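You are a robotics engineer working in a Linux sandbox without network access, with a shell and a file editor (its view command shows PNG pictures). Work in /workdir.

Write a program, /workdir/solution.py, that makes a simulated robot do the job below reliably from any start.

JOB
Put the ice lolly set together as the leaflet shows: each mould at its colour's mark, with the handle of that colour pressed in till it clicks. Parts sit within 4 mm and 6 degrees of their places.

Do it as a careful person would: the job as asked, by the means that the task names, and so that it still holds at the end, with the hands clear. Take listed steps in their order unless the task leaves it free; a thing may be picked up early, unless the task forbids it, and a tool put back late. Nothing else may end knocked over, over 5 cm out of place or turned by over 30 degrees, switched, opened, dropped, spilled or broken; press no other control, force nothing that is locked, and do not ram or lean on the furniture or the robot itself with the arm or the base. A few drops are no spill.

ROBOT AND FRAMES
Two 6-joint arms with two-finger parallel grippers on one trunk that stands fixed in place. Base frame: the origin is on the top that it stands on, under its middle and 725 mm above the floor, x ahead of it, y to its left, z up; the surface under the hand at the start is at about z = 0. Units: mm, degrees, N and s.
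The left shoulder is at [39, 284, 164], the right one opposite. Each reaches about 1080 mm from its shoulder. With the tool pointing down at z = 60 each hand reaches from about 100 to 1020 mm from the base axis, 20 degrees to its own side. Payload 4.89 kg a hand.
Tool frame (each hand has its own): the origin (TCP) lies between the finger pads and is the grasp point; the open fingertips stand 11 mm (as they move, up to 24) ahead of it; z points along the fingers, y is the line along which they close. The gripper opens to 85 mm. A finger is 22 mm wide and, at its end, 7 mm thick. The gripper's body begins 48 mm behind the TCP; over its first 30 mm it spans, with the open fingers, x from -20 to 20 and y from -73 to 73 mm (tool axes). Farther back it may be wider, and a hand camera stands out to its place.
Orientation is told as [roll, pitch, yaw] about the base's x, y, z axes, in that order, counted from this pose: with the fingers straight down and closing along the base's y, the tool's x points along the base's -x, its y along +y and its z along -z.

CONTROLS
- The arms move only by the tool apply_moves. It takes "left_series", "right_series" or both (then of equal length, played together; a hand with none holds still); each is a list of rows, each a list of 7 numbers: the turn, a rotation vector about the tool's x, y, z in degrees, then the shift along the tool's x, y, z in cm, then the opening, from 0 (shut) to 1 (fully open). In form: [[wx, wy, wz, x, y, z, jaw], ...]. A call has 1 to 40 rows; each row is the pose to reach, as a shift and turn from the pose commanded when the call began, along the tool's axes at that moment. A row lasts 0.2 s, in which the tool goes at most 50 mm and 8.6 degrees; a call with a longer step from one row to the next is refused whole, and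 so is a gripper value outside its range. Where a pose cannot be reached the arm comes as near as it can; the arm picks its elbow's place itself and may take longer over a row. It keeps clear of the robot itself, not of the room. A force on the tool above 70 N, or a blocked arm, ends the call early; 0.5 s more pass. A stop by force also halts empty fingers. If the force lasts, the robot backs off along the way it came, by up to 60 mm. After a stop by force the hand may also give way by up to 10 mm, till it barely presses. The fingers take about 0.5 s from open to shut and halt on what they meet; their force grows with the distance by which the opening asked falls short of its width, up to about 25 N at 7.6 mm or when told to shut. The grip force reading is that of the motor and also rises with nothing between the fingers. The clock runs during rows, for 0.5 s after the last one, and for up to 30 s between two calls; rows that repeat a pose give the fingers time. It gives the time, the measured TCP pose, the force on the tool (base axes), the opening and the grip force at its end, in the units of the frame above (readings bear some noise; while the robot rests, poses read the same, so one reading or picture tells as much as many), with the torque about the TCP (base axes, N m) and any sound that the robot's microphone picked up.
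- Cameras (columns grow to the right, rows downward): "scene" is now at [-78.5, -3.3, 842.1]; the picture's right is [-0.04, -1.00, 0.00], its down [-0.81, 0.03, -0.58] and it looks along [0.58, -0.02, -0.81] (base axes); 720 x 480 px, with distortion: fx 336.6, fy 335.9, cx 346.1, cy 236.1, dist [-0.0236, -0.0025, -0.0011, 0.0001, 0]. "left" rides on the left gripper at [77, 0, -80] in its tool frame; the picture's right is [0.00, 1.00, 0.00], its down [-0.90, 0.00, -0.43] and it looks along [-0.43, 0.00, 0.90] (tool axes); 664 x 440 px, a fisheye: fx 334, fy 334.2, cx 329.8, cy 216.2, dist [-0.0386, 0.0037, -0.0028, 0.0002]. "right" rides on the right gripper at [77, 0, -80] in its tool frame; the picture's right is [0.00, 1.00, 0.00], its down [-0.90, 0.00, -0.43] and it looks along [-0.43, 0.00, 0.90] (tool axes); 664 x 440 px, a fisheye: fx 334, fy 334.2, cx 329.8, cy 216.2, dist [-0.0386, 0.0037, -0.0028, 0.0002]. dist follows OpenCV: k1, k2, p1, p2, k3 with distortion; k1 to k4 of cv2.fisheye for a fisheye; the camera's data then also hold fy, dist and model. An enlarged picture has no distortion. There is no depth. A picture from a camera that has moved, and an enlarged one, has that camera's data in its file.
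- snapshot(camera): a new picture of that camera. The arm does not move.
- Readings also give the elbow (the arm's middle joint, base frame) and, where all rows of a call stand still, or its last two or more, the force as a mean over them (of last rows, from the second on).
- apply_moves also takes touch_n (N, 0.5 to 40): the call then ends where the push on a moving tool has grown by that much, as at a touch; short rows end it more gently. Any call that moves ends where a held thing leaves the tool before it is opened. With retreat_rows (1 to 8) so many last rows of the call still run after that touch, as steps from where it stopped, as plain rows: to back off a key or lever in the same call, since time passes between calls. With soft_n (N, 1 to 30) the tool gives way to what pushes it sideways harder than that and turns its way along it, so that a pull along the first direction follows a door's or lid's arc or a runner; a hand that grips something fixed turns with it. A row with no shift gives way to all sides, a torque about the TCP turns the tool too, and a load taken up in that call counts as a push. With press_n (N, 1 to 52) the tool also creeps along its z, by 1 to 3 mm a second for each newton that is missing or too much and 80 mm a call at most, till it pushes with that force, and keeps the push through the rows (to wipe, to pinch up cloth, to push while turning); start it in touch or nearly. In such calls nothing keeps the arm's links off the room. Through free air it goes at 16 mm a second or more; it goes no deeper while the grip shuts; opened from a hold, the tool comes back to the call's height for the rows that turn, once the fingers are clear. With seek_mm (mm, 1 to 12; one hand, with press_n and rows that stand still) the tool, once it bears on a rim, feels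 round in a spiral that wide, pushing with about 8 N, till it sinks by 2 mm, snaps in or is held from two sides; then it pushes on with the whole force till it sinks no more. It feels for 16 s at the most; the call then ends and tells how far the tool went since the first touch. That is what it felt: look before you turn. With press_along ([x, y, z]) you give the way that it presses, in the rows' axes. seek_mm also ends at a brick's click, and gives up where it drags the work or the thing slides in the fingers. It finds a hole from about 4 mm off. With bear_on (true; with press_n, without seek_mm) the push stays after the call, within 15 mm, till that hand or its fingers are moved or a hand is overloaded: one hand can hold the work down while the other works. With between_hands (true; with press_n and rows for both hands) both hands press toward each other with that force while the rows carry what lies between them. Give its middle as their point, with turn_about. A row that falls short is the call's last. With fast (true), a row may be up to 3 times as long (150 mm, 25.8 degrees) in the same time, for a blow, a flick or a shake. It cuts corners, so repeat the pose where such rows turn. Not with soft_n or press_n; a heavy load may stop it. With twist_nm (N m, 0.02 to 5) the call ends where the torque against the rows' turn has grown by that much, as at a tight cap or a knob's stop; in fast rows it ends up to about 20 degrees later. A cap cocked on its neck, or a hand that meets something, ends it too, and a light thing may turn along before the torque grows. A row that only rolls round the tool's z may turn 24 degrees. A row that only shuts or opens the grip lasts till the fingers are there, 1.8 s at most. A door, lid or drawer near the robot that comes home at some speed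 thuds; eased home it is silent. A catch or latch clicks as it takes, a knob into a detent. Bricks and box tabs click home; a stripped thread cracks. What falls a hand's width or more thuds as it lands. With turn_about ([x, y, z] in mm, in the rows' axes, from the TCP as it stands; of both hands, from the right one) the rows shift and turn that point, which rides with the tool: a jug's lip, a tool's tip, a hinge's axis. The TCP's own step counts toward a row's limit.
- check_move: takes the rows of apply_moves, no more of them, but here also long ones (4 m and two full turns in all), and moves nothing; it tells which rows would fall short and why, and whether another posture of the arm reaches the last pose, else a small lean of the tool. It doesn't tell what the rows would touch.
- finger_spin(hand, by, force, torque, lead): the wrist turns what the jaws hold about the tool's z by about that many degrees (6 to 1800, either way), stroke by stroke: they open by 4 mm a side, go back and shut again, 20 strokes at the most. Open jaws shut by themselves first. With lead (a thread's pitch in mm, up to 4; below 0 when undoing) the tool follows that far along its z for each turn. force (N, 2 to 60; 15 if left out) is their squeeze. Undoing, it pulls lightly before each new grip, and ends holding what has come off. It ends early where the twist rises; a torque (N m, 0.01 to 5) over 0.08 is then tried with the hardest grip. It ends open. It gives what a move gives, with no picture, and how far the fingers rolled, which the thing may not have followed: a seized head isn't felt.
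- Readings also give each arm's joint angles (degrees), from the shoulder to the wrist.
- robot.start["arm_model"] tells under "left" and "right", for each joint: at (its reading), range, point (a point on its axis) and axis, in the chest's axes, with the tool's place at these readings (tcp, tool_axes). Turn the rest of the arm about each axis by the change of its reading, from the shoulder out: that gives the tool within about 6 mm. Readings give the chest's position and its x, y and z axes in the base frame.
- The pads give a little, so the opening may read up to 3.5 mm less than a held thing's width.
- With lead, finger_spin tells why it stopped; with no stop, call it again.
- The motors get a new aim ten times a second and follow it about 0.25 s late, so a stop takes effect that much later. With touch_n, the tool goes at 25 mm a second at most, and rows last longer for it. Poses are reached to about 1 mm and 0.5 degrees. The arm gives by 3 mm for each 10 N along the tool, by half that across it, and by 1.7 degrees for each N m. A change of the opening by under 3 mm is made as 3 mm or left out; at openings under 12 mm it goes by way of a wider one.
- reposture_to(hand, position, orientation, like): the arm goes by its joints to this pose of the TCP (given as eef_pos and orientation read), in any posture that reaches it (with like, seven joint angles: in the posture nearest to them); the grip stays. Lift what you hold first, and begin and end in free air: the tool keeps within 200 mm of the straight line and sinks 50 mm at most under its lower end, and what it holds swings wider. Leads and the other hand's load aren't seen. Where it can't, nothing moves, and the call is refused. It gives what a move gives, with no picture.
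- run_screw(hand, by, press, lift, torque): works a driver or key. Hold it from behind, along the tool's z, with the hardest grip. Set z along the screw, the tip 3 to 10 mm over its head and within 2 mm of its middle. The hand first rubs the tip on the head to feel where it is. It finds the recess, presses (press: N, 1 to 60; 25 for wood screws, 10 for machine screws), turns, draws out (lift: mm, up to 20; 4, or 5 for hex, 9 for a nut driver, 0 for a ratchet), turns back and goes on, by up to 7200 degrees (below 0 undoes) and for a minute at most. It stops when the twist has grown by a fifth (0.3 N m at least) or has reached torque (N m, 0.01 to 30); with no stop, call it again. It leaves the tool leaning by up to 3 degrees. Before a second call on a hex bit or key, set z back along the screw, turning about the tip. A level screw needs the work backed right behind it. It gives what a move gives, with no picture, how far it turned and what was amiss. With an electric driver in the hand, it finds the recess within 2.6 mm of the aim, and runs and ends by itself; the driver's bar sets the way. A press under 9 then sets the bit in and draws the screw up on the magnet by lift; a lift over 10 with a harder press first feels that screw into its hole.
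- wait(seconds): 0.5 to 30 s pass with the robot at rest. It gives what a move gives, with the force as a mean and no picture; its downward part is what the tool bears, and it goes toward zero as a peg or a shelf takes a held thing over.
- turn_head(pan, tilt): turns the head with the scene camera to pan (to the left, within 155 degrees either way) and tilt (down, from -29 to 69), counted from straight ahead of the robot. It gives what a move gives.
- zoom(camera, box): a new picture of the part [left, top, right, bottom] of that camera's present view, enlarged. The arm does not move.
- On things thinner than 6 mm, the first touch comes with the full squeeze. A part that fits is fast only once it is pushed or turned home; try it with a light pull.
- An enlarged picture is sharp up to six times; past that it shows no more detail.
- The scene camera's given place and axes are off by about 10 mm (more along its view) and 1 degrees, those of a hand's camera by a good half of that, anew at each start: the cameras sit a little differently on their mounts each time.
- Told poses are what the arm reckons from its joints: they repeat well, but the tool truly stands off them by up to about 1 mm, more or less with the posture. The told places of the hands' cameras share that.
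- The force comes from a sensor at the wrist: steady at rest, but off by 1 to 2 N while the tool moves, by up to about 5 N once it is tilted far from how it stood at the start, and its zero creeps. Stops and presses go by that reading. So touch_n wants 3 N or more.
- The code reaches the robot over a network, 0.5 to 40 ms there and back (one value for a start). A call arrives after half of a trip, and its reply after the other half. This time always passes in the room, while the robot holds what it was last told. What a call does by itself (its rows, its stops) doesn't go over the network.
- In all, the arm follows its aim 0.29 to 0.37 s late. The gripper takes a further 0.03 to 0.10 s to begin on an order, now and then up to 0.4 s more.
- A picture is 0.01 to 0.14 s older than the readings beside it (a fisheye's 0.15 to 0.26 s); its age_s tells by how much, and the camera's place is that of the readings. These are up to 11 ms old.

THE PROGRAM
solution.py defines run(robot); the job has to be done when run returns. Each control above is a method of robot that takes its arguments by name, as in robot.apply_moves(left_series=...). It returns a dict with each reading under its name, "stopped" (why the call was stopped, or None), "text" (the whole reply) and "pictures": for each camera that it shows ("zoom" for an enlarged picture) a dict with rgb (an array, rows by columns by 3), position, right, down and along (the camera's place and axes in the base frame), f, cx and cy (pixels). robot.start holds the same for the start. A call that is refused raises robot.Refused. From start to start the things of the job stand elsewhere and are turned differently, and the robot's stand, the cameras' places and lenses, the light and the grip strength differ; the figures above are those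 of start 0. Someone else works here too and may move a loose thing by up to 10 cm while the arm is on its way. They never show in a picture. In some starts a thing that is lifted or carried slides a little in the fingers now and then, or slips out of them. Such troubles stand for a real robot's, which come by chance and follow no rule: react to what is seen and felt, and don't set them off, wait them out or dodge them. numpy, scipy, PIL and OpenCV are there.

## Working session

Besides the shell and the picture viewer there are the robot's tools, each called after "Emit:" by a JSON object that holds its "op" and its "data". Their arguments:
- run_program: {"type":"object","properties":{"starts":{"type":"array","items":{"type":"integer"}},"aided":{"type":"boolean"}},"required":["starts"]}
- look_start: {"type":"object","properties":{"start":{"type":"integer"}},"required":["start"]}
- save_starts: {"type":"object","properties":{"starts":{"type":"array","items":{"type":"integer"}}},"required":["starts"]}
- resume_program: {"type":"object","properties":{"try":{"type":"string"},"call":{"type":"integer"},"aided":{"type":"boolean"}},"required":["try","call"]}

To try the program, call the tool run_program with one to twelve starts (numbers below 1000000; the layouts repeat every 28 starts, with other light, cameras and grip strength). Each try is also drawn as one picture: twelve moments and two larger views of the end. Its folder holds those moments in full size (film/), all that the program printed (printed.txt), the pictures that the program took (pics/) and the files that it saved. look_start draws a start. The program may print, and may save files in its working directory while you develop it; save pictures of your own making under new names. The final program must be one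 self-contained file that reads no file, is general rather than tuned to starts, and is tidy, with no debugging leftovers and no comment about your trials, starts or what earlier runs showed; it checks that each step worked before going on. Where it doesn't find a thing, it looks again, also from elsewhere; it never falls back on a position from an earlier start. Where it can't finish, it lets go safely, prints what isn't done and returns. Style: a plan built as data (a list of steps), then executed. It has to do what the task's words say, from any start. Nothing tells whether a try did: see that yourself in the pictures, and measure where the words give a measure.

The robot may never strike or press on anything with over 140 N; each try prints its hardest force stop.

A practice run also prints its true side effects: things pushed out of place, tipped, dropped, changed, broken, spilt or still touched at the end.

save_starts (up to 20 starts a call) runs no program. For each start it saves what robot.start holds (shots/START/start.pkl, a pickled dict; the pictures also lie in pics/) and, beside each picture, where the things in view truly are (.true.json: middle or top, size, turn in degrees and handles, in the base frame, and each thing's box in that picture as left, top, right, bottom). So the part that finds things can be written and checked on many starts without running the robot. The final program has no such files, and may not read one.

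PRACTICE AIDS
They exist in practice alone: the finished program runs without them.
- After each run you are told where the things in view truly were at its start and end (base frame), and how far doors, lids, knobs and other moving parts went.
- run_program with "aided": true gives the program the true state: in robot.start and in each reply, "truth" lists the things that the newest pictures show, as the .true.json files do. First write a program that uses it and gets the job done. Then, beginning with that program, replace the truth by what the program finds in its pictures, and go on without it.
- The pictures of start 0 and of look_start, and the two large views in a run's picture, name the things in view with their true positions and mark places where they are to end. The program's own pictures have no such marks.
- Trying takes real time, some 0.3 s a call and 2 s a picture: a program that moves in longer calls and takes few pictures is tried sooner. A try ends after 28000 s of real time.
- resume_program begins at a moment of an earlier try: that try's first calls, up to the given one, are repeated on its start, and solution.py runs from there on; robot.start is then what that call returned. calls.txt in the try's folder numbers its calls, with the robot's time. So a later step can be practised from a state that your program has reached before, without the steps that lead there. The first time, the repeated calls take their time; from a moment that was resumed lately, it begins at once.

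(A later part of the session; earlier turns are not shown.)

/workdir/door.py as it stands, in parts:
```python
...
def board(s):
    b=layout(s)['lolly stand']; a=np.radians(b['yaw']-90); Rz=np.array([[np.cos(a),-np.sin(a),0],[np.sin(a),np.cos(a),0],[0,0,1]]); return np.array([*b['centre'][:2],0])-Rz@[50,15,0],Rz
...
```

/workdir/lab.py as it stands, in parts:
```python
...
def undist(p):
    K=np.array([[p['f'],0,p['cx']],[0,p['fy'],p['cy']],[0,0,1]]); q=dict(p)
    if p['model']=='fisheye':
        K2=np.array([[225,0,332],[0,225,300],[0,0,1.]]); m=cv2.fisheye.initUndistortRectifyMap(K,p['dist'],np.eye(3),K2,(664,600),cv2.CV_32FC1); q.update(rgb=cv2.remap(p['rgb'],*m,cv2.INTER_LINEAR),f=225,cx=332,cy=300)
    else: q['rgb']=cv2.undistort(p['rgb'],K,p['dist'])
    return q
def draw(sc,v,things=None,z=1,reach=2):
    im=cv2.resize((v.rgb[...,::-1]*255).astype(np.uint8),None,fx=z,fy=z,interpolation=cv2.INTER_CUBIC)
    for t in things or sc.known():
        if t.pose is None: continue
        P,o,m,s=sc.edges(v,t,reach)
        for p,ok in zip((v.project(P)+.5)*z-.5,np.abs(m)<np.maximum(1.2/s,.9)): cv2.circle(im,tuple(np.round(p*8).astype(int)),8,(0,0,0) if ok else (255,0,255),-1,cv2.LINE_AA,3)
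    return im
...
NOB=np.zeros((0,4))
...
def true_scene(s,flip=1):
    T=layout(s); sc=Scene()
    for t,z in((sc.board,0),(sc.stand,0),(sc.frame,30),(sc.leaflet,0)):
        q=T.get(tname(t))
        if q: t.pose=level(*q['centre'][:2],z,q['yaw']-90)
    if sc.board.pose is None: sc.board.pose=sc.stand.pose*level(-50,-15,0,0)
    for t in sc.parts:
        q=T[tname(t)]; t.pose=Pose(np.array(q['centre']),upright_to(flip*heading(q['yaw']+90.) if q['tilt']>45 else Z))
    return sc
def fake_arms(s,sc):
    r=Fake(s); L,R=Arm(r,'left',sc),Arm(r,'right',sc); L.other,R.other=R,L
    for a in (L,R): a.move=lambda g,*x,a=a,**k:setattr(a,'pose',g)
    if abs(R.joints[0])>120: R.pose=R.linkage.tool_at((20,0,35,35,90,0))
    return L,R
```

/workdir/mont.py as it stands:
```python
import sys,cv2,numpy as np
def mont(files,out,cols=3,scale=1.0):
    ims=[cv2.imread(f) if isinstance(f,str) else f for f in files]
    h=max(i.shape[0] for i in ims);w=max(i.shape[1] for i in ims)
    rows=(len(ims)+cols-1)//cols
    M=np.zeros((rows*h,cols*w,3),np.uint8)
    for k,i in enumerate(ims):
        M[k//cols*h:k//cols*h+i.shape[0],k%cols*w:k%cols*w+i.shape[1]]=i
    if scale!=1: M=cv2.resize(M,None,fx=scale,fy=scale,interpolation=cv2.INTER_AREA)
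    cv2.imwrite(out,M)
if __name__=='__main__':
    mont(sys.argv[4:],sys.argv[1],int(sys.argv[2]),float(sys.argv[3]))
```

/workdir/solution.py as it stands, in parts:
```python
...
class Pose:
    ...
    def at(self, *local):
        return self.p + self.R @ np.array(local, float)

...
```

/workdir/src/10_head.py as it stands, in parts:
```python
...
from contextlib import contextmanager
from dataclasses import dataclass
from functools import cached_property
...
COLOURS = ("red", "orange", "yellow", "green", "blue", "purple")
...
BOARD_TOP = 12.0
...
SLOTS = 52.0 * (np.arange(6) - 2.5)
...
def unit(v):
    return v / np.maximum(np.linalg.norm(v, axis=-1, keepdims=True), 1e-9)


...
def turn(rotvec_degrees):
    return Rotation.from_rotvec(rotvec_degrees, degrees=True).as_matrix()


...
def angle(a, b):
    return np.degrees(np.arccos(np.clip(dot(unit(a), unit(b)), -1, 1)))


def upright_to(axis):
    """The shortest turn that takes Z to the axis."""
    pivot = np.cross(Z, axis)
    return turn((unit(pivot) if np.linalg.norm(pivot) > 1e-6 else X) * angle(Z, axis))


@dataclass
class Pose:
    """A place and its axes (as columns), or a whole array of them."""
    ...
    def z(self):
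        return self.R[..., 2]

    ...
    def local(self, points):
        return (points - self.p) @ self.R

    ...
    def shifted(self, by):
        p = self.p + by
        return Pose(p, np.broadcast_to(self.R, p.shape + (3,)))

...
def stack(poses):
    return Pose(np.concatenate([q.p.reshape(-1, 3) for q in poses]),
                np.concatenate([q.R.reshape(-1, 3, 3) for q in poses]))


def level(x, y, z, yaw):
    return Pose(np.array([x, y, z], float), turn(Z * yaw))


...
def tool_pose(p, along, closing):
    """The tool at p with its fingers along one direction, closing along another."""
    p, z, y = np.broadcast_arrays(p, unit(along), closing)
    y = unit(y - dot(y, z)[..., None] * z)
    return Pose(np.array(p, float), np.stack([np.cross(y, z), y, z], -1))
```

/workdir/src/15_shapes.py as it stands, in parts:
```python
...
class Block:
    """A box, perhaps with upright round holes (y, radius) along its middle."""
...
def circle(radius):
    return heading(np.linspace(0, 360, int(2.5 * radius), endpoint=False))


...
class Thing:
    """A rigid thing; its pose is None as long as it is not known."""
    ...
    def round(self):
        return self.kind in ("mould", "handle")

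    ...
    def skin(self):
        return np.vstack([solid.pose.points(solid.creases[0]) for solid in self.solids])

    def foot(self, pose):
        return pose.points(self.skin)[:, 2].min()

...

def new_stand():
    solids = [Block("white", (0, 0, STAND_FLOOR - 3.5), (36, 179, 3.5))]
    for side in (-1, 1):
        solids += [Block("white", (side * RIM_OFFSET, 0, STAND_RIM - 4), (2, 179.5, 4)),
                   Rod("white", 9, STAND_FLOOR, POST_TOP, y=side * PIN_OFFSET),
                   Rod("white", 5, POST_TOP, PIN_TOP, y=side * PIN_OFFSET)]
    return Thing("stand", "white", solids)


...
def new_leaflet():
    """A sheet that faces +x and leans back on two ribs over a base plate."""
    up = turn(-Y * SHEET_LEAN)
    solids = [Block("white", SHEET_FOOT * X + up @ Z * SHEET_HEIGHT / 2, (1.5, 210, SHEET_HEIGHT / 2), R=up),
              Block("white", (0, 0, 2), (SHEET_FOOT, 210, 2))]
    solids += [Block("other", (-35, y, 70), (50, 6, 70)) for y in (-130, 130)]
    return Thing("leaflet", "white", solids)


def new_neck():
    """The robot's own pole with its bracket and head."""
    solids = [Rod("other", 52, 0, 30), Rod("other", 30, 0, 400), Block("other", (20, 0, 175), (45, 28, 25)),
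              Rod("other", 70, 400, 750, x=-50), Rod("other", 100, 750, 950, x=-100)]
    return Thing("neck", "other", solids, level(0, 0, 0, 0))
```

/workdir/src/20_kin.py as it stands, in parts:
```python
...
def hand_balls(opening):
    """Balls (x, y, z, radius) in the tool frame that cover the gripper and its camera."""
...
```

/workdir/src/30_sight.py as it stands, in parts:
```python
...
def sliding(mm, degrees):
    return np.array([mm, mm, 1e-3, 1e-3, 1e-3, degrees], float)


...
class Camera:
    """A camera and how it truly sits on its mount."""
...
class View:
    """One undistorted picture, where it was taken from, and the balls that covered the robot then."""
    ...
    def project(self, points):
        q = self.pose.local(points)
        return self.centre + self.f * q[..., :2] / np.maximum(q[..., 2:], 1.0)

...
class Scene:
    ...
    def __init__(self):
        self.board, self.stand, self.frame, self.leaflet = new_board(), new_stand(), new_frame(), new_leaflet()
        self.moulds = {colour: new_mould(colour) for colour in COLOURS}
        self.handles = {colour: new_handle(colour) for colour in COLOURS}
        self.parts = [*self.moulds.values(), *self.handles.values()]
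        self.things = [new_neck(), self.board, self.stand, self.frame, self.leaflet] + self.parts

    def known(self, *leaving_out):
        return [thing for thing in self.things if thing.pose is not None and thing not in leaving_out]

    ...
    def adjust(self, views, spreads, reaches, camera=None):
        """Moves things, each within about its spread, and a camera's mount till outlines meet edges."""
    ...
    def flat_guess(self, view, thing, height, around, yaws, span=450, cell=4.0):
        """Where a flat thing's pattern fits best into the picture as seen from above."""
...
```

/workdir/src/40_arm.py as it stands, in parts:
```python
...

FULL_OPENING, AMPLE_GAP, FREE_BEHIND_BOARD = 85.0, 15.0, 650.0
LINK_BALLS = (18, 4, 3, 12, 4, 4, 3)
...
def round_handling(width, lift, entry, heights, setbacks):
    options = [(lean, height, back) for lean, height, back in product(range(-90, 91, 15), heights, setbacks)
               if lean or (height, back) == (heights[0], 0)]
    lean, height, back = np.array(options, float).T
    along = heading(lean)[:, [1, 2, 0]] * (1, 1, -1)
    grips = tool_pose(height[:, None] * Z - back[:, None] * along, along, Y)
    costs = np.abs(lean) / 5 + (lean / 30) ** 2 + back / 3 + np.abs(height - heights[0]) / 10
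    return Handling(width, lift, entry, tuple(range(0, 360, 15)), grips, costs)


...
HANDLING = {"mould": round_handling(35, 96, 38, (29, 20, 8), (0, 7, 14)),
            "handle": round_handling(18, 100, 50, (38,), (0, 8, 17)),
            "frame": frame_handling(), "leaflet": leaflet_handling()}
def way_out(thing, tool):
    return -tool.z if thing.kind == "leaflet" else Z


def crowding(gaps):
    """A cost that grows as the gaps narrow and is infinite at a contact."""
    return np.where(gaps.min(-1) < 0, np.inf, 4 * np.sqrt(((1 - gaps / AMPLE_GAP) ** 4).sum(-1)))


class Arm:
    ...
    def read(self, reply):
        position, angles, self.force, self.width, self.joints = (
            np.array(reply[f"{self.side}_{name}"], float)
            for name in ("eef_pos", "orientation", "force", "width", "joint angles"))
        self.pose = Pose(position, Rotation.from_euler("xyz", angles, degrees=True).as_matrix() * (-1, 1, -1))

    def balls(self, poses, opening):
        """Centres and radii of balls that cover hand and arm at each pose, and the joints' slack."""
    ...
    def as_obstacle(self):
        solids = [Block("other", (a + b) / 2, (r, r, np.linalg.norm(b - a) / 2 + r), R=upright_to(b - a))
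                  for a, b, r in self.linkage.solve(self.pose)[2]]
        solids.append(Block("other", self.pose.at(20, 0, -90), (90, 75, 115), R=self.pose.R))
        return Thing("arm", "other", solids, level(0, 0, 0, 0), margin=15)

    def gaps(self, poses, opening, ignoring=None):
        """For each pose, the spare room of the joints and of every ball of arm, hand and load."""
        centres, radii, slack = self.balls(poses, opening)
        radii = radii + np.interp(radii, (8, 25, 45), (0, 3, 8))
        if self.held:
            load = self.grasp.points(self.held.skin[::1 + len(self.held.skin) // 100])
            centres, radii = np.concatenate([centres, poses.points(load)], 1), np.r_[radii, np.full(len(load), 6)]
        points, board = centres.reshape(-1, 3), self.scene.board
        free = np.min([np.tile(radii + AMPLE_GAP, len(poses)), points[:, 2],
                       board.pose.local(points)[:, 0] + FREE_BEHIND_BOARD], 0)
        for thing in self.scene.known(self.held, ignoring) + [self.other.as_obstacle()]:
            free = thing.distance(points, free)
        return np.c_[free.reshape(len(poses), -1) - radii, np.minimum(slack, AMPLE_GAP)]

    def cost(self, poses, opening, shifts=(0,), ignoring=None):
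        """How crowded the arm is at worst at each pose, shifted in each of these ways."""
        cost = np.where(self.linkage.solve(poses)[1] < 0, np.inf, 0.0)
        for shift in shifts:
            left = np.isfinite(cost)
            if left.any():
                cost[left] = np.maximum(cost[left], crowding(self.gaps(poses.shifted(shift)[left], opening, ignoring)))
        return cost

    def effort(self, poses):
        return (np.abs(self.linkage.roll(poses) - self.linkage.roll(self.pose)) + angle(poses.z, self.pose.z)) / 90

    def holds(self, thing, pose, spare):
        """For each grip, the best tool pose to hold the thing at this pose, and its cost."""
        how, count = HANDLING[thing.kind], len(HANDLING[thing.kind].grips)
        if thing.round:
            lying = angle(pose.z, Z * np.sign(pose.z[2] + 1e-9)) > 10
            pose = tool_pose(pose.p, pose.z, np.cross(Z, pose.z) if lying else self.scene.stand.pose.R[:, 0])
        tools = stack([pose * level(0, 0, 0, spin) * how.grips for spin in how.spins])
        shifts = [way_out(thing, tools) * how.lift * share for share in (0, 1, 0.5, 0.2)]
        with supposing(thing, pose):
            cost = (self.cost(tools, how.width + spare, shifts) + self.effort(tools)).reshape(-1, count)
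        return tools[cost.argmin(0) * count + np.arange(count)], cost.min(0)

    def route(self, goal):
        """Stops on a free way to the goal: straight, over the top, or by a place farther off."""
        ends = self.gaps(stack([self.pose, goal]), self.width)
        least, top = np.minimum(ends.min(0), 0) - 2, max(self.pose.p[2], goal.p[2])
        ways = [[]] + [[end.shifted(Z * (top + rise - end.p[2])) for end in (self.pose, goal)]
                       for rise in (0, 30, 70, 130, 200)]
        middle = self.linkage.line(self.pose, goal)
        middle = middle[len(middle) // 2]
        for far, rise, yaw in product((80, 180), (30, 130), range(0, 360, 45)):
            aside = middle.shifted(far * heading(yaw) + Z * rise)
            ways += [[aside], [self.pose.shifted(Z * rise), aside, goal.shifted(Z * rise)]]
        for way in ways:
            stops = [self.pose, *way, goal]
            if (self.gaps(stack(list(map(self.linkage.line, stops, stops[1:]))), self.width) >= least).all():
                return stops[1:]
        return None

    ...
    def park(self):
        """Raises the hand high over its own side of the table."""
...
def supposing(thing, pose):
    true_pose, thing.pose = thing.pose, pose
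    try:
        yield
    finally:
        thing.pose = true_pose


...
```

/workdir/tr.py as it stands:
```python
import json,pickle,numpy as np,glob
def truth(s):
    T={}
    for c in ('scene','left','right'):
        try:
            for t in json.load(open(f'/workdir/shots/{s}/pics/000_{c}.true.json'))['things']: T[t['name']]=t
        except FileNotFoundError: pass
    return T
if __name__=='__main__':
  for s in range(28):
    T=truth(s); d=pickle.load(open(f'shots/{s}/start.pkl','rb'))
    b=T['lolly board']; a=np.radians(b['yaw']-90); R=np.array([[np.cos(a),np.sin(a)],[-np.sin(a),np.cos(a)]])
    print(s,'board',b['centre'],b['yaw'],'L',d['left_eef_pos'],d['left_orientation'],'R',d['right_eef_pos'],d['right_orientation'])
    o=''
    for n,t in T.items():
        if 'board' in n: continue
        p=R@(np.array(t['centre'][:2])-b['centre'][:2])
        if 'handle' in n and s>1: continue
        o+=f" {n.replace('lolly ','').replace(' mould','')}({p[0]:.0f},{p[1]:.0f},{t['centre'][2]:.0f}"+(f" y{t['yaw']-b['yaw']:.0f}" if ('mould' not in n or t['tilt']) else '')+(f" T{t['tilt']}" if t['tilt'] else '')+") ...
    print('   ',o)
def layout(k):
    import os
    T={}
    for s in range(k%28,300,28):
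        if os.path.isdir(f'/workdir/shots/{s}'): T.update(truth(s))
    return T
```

```bash
cd /workdir && head -c 2500 /tmp/bash_jobs.1000/dab36a35e8ab/stdout | grep -o "stopped in.*\|heard.*" | cut -c1-200; python - <<'E'
s=open('src/40_arm.py').read()
s=s.replace('''product(range(-90, 91, 15), heights, setbacks)
               if lean or (height, back) == (heights[0], 0)]
    lean, height, back = np.array(options, float).T''','''product(range(-135, 136, 15), heights, setbacks)
               if lean and (abs(lean) <= 90 or height == heights[-1])]
    lean, height, back = np.array([(0, heights[0], 0)] + options, float).T''')
s=s.replace("costs = np.abs(lean) / 5 + (lean / 30) ** 2 + back / 3","costs = np.sqrt(np.abs(lean)) + (lean / 25) ** 2 + back / 3")
s=s.replace('''    return np.where(gaps.min(-1) < 0, np.inf, 4 * np.sqrt(((1 - gaps / AMPLE_GAP) ** 4).sum(-1)))''','''    return np.where(gaps.min(-1) < 0, np.inf, 4 * np.sqrt(((1 - gaps / AMPLE_GAP) ** 4).sum(-1)))''')
s=s.replace('''        return np.c_[free.reshape(len(poses), -1) - radii, np.minimum(slack, AMPLE_GAP)]''','''        gaps = (free.reshape(len(poses), -1) - radii) * np.where(radii < 10, 3, 1)
        return np.minimum(np.c_[gaps, slack], AMPLE_GAP)''')
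s=s.replace('''"""For each pose, the spare room of the joints and of every ball of arm, hand and load."""''','''"""For each pose, the spare room of the joints and of every ball; at fingers and load it counts triple."""''')
a=s.index('    def holds('); b=s.index('    def route(')
s=s[:a]+'''    def holds(self, thing, pose, grips, spare):
        """For each grip, the best tool pose to hold the thing at this pose, and its cost."""
        how = HANDLING[thing.kind]
        if thing.round:
            across = np.cross(Z, pose.z) if abs(pose.z[2]) < 0.98 else self.scene.stand.pose.R[:, 0]
            pose = tool_pose(pose.p, pose.z, across)
        tools = stack([pose * level(0, 0, 0, spin) * grips for spin in how.spins])
        shifts = [way_out(thing, tools) * how.lift * share for share in (0, 1, 0.5, 0.2)]
        with supposing(thing, pose):
            cost = (self.cost(tools, how.width + spare, shifts) + self.effort(tools)).reshape(-1, len(grips))
        return tools[cost.argmin(0) * len(grips) + np.arange(len(grips))], cost.min(0)

'''+s[b:]
s=s.replace("def gaps(self, poses, opening, ignoring=None):","def gaps(self, poses, opening):").replace("known(self.held, ignoring)","known(self.held)").replace(", shifts=(0,), ignoring=None)",", shifts=(0,))").replace(", opening, ignoring)))",", opening)))")
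a=s.index('@dataclass\nclass Transfer')
s=s[:a].rstrip()+'\n'
open('src/40_arm.py','w').write(s)
open('src/45_plan.py','w').write('''

# ---------------------------------------------------------------- choosing how to move a thing

@dataclass
class Transfer:
    arm: Arm
    goal: Pose
    pick: Pose
    put: Pose
    spare: float
    cost: float


def cheapest(transfers):
    return min(filter(None, transfers), key=lambda transfer: transfer.cost, default=None)


def best_transfer(arms, thing, goal):
    """The arm and the grip with which the thing is best taken to the goal, or None; the first arm is preferred."""
    how, best = HANDLING[thing.kind], None
    for count, spare, good_enough in ((1, 20, 15), (None, 20, np.inf), (None, 10, np.inf)):
        for rank, arm in enumerate(arms):
            picks, taking = arm.holds(thing, thing.pose, how.grips[:count], spare)
            usable = np.flatnonzero(np.isfinite(taking))
            if len(usable):
                puts, leaving = arm.holds(thing, goal, how.grips[usable], RELEASE_SPARE)
                costs = taking[usable] + leaving + how.costs[usable] + 3 * rank
                k = costs.argmin()
                best = cheapest([best, Transfer(arm, goal, picks[usable[k]], puts[k], spare, costs[k])])
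        if best and best.cost < good_enough:
            break
    return best


def is_free(scene, arms, thing, pose, gap):
    """Whether the thing could rest at the pose with this gap to everything beside it."""
    points = pose.points(thing.skin)
    points[:, 2] = np.maximum(points[:, 2], points[:, 2].min() + gap + 1)
    others = scene.known(thing) + [arm.as_obstacle() for arm in arms]
    return all(other.distance(points, np.full(len(points), gap + 1.0)).min() > gap for other in others)


def best_relay(scene, arms, thing, goal):
    """A transfer to a free spot on the board from which the goal can be reached with a new grip."""
    options = []
    for x, y in RELAY_SPOTS:
        for axis in (Z, Y, -Y):
            spot = scene.board.pose * Pose(np.array([x, y, 0.0]), upright_to(axis))
            if axis is Z and thing.kind == "handle":
                continue
            if thing.kind == "handle":
                spot = Pose(spot.p, upright_to(spot.z + 0.3 * Z))
            spot = spot.shifted(Z * (BOARD_TOP - thing.foot(spot)))
            first = is_free(scene, [], thing, spot, 6) and best_transfer(arms, thing, spot)
            with supposing(thing, spot):
                second = first and best_transfer(arms, thing, goal)
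            if second:
                options.append(replace(first, cost=first.cost + second.cost))
        if options:
            break
    return cheapest(options)


def best_clearing(scene, arms, errands):
    """A slide of the leaflet that lets the first of the errands (thing, goal) be done, and most of the others."""
    leaflet, options = scene.leaflet, []
    for distance in (60, 90, 120, 150, -60, -120):
        aside = leaflet.pose * level(0, distance, 0, 0)
        slide = is_free(scene, [], leaflet, aside, 8) and best_transfer(arms, leaflet, aside)
        if slide and is_free(scene, [slide.arm.other], leaflet, aside, -15):
            with supposing(leaflet, aside):
                transfers = [best_transfer(arms, *errand) for errand in errands]
            if transfers[0]:
                options.append(replace(slide, cost=slide.cost + sum(t.cost if t else 60 for t in transfers)))
    return cheapest(options)
''')
s=open('src/45_plan.py').read()
s=s.replace('''@dataclass
class Transfer''','''RELEASE_SPARE = 10.0
RELAY_SPOTS = ((-70, 60), (-45, -60), (90, -250), (-110, 60), (30, -260))


@dataclass
class Transfer''')
open('src/45_plan.py','w').write(s)
E
sed -i 's/^from dataclasses import dataclass/from dataclasses import dataclass, replace/' src/10_head.py
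cat > t4.py <<'E'
exec(open('lab.py').read())
def f(x): return f'{x.arm.side[0].upper()}{angle(x.pick.z,-Z):.0f}>{angle(x.put.z,-Z):.0f}/{x.cost:.0f}' if x else 'XXX'
for s in map(int,sys.argv[1:]):
  for flip in (1,-1):
    sc=true_scene(s,flip); L,R=fake_arms(s,sc); t0=time.time()
    if flip<0 and all(t.pose.z[2]>.5 for t in sc.parts): continue
    c,r,_=R.balls(stack([R.pose]),85); o=f'{s}/{flip} gap {(sc.leaflet.distance(c[0],r+99)-r).min():.0f}'
    for a in (R,L): a.park()
    for t,g in [(sc.frame,level(0,0,56,0))]+[(sc.moulds[c],level(0,y,58,0)) for c,y in zip(COLOURS,SLOTS)]+[(sc.handles[c],level(0,y,86,0)) for c,y in zip(COLOURS,SLOTS)]:
        g=sc.stand.pose*g; x=best_transfer([L,R],t,g)
        if not x or x.cost>14 or x.arm is R or angle(x.pick.z,-Z)>1: o+=f" {t.colour[0]}{t.kind[0]}{'_' if t.pose.z[2]<.5 else ''}:"+f(x)
        if not x:
            y=best_relay(sc,[L,R],t,g); z=best_clearing(sc,[L,R],[(t,g)]); o+=f'(relay {f(y)} clear {f(z)}'
            if z:
                with supposing(sc.leaflet,z.goal): w=best_transfer([L,R],t,g)
                o+=f' by {sc.leaflet.pose.local(z.goal.p)[1]:.0f} then {f(w)}'
            o+=')'
        t.pose=g
    print(o,f'{time.time()-t0:.0f}s',flush=True)
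E
export OMP_NUM_THREADS=1 OPENBLAS_NUM_THREADS=1; timeout 560 python t4.py 1 6 8 9 10 14 > a.txt & timeout 560 python t4.py 15 17 22 23 25 26 5 21 > b.txt; wait; cat a.txt b.txt
```

```text
stopped in row N (right hand): the arm was blocked (forearm on something outside); the commanded pose is now the measured one']
heard: snap', "stopped in row N (left hand): the force on the tool changed by as much as was asked; the commanded pose now lies on the row's line, as far along as th"]
stopped in row N (left hand): the force on the tool changed by as much as was asked; the commanded pose now lies on the row's line, as far along as the tool got"]
stopped in row N (right hand): the arm was blocked (upper arm on something outside); the commanded pose is now the measured one']
stopped in row N (right hand): the arm was blocked (hand on something outside); the commanded pose is now the measured one']
stopped in row N (right hand): the held thing left the tool; the commanded pose is now the measured one']
stopped in row N (right hand): the force on the tool changed by as much as was asked; the commanded pose now lies on the row's line, as far along as the tool got"]
1/1 gap -0 rm_:L30>120/inf om:L15>15/7 yh:L15>15/8 4s
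1/-1 gap -0 rm_:L30>60/25 om:L15>15/7 yh:L15>15/8 4s
6/1 gap 38 rm:XXX(relay XXX clear XXX) om:L45>45/19 ym:L15>15/7 bm:L15>15/9 pm:L30>30/10 rh:L15>15/7 22s
8/1 gap 32 rm_:XXX(relay XXX clear XXX) rh:R0>0/9 23s
8/-1 gap 32 rm_:XXX(relay XXX clear XXX) rh:R0>0/9 21s
9/1 gap 28 rm_:XXX(relay XXX clear XXX) om:L15>15/8 pm:L15>15/7 21s
9/-1 gap 28 rm_:XXX(relay XXX clear XXX) om:L15>15/8 pm:L15>15/7 21s
10/1 gap -20 rm:R45>45/21 om:XXX(relay XXX clear XXX) pm:L15>15/7 rh:R0>0/9 oh:R0>0/9 22s
14/1 gap 2 rm_:XXX(relay XXX clear XXX) 24s
14/-1 gap 2 rm_:XXX(relay XXX clear XXX) 22s
15/1 gap 26 rm_:XXX(relay XXX clear XXX) 19s
15/-1 gap 26 rm_:XXX(relay XXX clear XXX) 20s
17/1 gap -20 rm:L15>15/7 om_:L15>75/inf gh:R0>0/9 4s
17/-1 gap -20 rm:L15>15/7 om_:L30>120/inf gh:R0>0/9 4s
22/1 gap 27 rm:R0>0/7 om_:R60>30/19 2s
22/-1 gap 27 rm:R0>0/7 om_:L30>60/29 4s
23/1 gap 25 rm_:XXX(relay XXX clear XXX) om:R30>30/14 pm:L15>15/10 rh:R0>0/9 oh:L15>15/8 19s
23/-1 gap 25 rm_:R60>30/19 om:R30>30/14 pm:L15>15/10 rh:R0>0/9 oh:L15>15/8 7s
25/1 gap 21 rm:XXX(relay XXX clear XXX) om:R45>45/16 pm:L15>15/7 rh:L15>15/8 oh:L15>15/8 23s
26/1 gap 0 rm:XXX(relay XXX clear XXX) om_:L30>60/27 pm:L15>15/7 21s
26/-1 gap 0 rm:XXX(relay XXX clear XXX) om_:XXX(relay XXX clear XXX) pm:L15>15/7 41s
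5/1 gap 8 rm:L15>15/7 om:L30>30/9 yh:L15>15/8 6s
21/1 gap 5 rm:L45>45/16 om:L45>45/13 bm:L15>15/7 pm:L15>15/7 gh:R0>0/9 8s
```

```bash
cd /workdir && sed -i 's/return min(filter(None, transfers), key=lambda transfer: transfer.cost, default=None)/return min((t for t in transfers if t and np.isfinite(t.cost)), key=lambda t: t.cost, default=None)/' src/45_plan.py && cat > t5.py <<'E'
exec(open('lab.py').read())
ims=[]
for s in (10,17,26,1):
    sc=true_scene(s); L,R=fake_arms(s,sc)
    c,r,_=R.balls(stack([R.pose]),85); g=sc.leaflet.distance(c[0],r+99)-r; k=g.argmin(); print(s,k-len(hand_balls(85)),c[0][k],r[k],[round(float(q.distance(sc.leaflet.pose.local(c[0][k])))) for q in sc.leaflet.solids], 'lolly leaflet' in truth(s))
    d=pickle.load(open(f'shots/{s}/start.pkl','rb')); cam=Camera('s'); v=View(undist(d['pictures']['scene']),cam,NOB)
    g=sc.flat_guess(v,sc.frame,30,sc.board.pose.p,range(0,180,3)); a,b=unit(v.pose.local(g.p)),unit(v.pose.local(sc.frame.pose.p)); cam.mount=Pose(np.zeros(3),turn(np.degrees(np.cross(a,b))))
    sc.adjust([v],{t:sliding(.01,.01) for t in(sc.board,sc.stand,sc.frame)},(12,8,4,2),cam)
    im=draw(sc,v,[sc.leaflet],2)
    for p in v.project(sc.leaflet.pose.points(sc.leaflet.skin[-600:])): cv2.circle(im,tuple((p*2+.5).astype(int)),1,(0,0,255),-1)
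    for k in [len(hand_balls(85))+i for i in (0,3,6,18,21)]: cv2.circle(im,tuple((v.project(c[0][k])*2).astype(int)),int(2*r[k]*v.f/v.pose.local(c[0][k])[2]),(0,160,0),1)
    ims.append(cv2.getRectSubPix(im,(400,400),tuple(map(float,2*v.project(np.array([130,-230,130.]))))))
mont(ims,'m.png',4)
sc=true_scene(14); L,R=fake_arms(14,sc); R.park(); L.park()
lf=sc.leaflet; aside=lf.pose*level(0,90,0,0); print(is_free(sc,[],lf,aside,8),is_free(sc,[R],lf,aside,-15),best_transfer([L],lf,aside))
g=L.gaps(lf.pose*HANDLING['leaflet'].grips,23); k=g.min(1).argmax(); print(k,g[k].min(),g[k].argmin())
E
python t5.py
```

```text
10 21 [ 100.3 -277.4  164. ] 68.0 [109, 163, 48, 267] True
17 21 [  51.3 -272.2  164.1] 68.0 [108, 163, 239, 48] True
26 21 [  39.2 -273.6  164.1] 68.0 [115, 164, 68, 307] True
1 21 [  25.2 -276.   164. ] 68.0 [110, 163, 206, 68] True
True True None
126 -30.18313688189005 54
```

View /workdir/m.png

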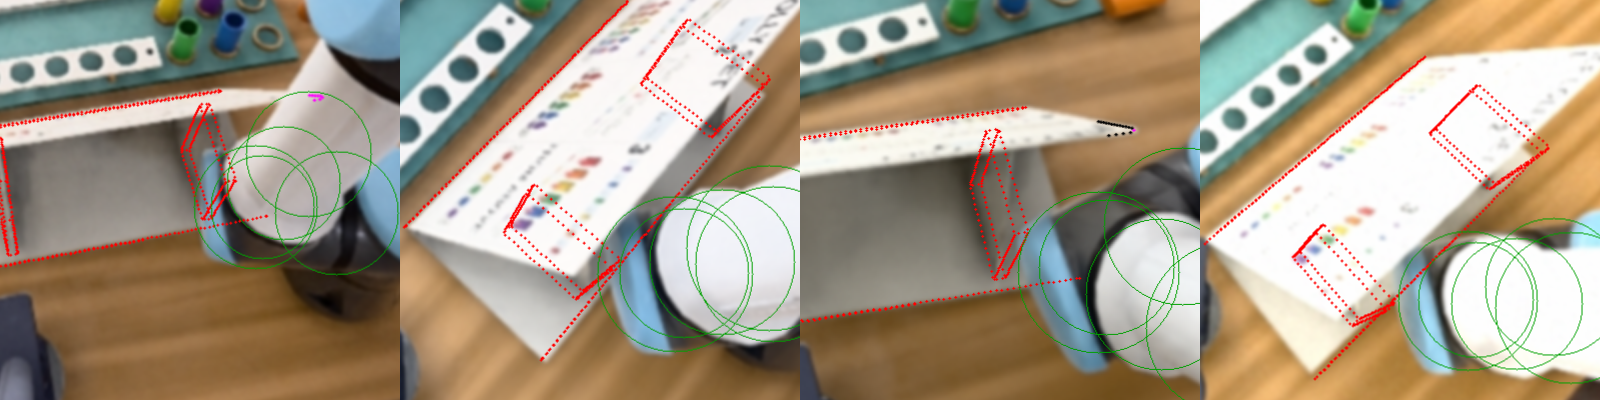

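```bash
cd /workdir && python - <<'E'
s=open('src/15_shapes.py').read()
s=s.replace('''    solids += [Block("other", (-35, y, 70), (50, 6, 70)) for y in (-130, 130)]''','''    solids += [Block("other", (-25, y, 72), (27, 3, 96), R=up.T) for y in (-126, 126)]''')
s=s.replace('''def new_stand():''','''def new_keep_out():
    """The room behind the table's right end, where a door stands open, in the board's axes."""
    return Thing("keep-out", "other", [Block("other", (-750, -780, 450), (95, 400, 450))])


def new_stand():''')
open('src/15_shapes.py','w').write(s)
s=open('src/30_sight.py').read()
s=s.replace('''        self.things = [new_neck(), self.board,''','''        self.keep_out = new_keep_out()
        self.things = [new_neck(), self.board,''')
open('src/30_sight.py','w').write(s)
s=open('src/40_arm.py').read()
s=s.replace('FULL_OPENING, AMPLE_GAP, FREE_BEHIND_BOARD = 85.0, 15.0, 650.0','FULL_OPENING, AMPLE_GAP = 85.0, 15.0')
a=s.index('        points, board = centres'); b=s.index('            free = thing.distance')
s=s[:a]+'''        points = centres.reshape(-1, 3)
        free = np.minimum(np.tile(radii + AMPLE_GAP, len(poses)), points[:, 2])
        for thing in self.scene.known(self.held) + [self.scene.keep_out, self.other.as_obstacle()]:
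'''+s[b:]
open('src/40_arm.py','w').write(s)
s=open('lab.py').read()
s=s.replace("    return sc\n","    sc.keep_out.pose=sc.board.pose\n    return sc\n")
open('lab.py','w').write(s)
E
cat > t5.py <<'E'
exec(open('lab.py').read())
ims=[]
for s,c in ((6,'right'),(34,'right'),(0,'scene'),(7,'scene')):
    sc=true_scene(s)
    d=pickle.load(open(f'shots/{s}/start.pkl','rb')); cam=Camera('s'); v=View(undist(d['pictures'][c]),cam,NOB)
    sc.adjust([v],{t:sliding(.01,.01) for t in(sc.board,sc.stand,sc.frame,sc.leaflet)},(25,12,8,4,2),cam)
    im=draw(sc,v,[sc.leaflet],2)
    for q in sc.leaflet.solids[2:]:
        for p in v.project(sc.leaflet.pose.points(q.pose.points(q.creases[0]))): cv2.circle(im,tuple((p*2+.5).astype(int)),0,(0,0,255),-1)
    ims.append(cv2.getRectSubPix(im,(400,400),tuple(map(float,2*v.project(sc.leaflet.pose.at(0,-50,80))))))
mont(ims,'m.png',4)
E
python t5.py; export OMP_NUM_THREADS=1 OPENBLAS_NUM_THREADS=1; timeout 500 python t4.py 1 6 8 9 10 14 > a.txt & timeout 500 python t4.py 15 17 23 25 26 > b.txt; wait; cat a.txt b.txt
```

```text
1/1 gap 31 rm_:XXX(relay L30>30/64 clear XXX) om:L15>15/7 11s
1/-1 gap 31 rm_:L30>60/25 om:L15>15/7 4s
6/1 gap 66 rm:XXX(relay XXX clear L31>31/13 by 120 then R0>0/4) om:L45>45/18 ym:L15>15/7 bm:L15>15/8 pm:L30>30/10 rh:L30>30/10 oh:L15>15/8 yh:R0>0/9 43s
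8/1 gap 66 rm_:XXX(relay XXX clear L36>36/45 by 120 then R0>90/36) 36s
8/-1 gap 66 rm_:XXX(relay XXX clear L36>36/26 by 90 then R60>30/18) 34s
9/1 gap 28 rm_:XXX(relay XXX clear L31>31/33 by 60 then R30>60/27) om:L15>15/7 pm:L15>15/7 27s
9/-1 gap 28 rm_:XXX(relay XXX clear L31>31/24 by 60 then R60>30/18) om:L15>15/7 pm:L15>15/7 29s
10/1 gap 17 rm:R30>30/18 om:XXX(relay XXX clear L41>41/13 by 120 then R0>0/5) pm:R0>0/5 rh:R0>0/9 31s
14/1 gap 16 rm_:XXX(relay XXX clear L31>31/42 by 120 then R0>90/34) rh:L15>15/8 34s
14/-1 gap 16 rm_:XXX(relay XXX clear L31>31/26 by 60 then R60>30/18) rh:L15>15/8 31s
15/1 gap 61 rm_:XXX(relay XXX clear L36>36/28 by 120 then R60>30/18) rh:R0>0/9 31s
15/-1 gap 61 rm_:XXX(relay XXX clear L48>48/34 by -60 then L30>60/21) rh:R0>0/9 31s
17/1 gap 25 rm:L15>15/7 om_:XXX(relay L30>60/24 clear XXX) 13s
17/-1 gap 25 rm:L15>15/7 om_:XXX(relay L30>30/58 clear XXX) 17s
23/1 gap 38 rm_:XXX(relay XXX clear L31>31/37 by 90 then R30>60/30) om:R30>30/14 pm:L30>30/10 rh:R0>0/9 oh:L15>15/8 31s
23/-1 gap 38 rm_:R60>30/19 om:R30>30/14 pm:L30>30/10 rh:R0>0/9 oh:L15>15/8 8s
25/1 gap 39 rm:XXX(relay XXX clear L36>36/11 by 90 then R0>0/4) om:R45>45/16 pm:L15>15/7 rh:L15>15/8 oh:L15>15/8 37s
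26/1 gap 35 rm:XXX(relay XXX clear L31>31/21 by 90 then R30>30/14) om_:L30>60/27 pm:L15>15/7 rh:L15>15/8 oh:L15>15/8 37s
26/-1 gap 35 rm:XXX(relay XXX clear L31>31/21 by 90 then R30>30/14) om_:XXX(relay XXX clear L31>31/26 by 60 then R60>30/18) pm:L15>15/7 rh:L15>15/8 oh:L15>15/8 65s
```

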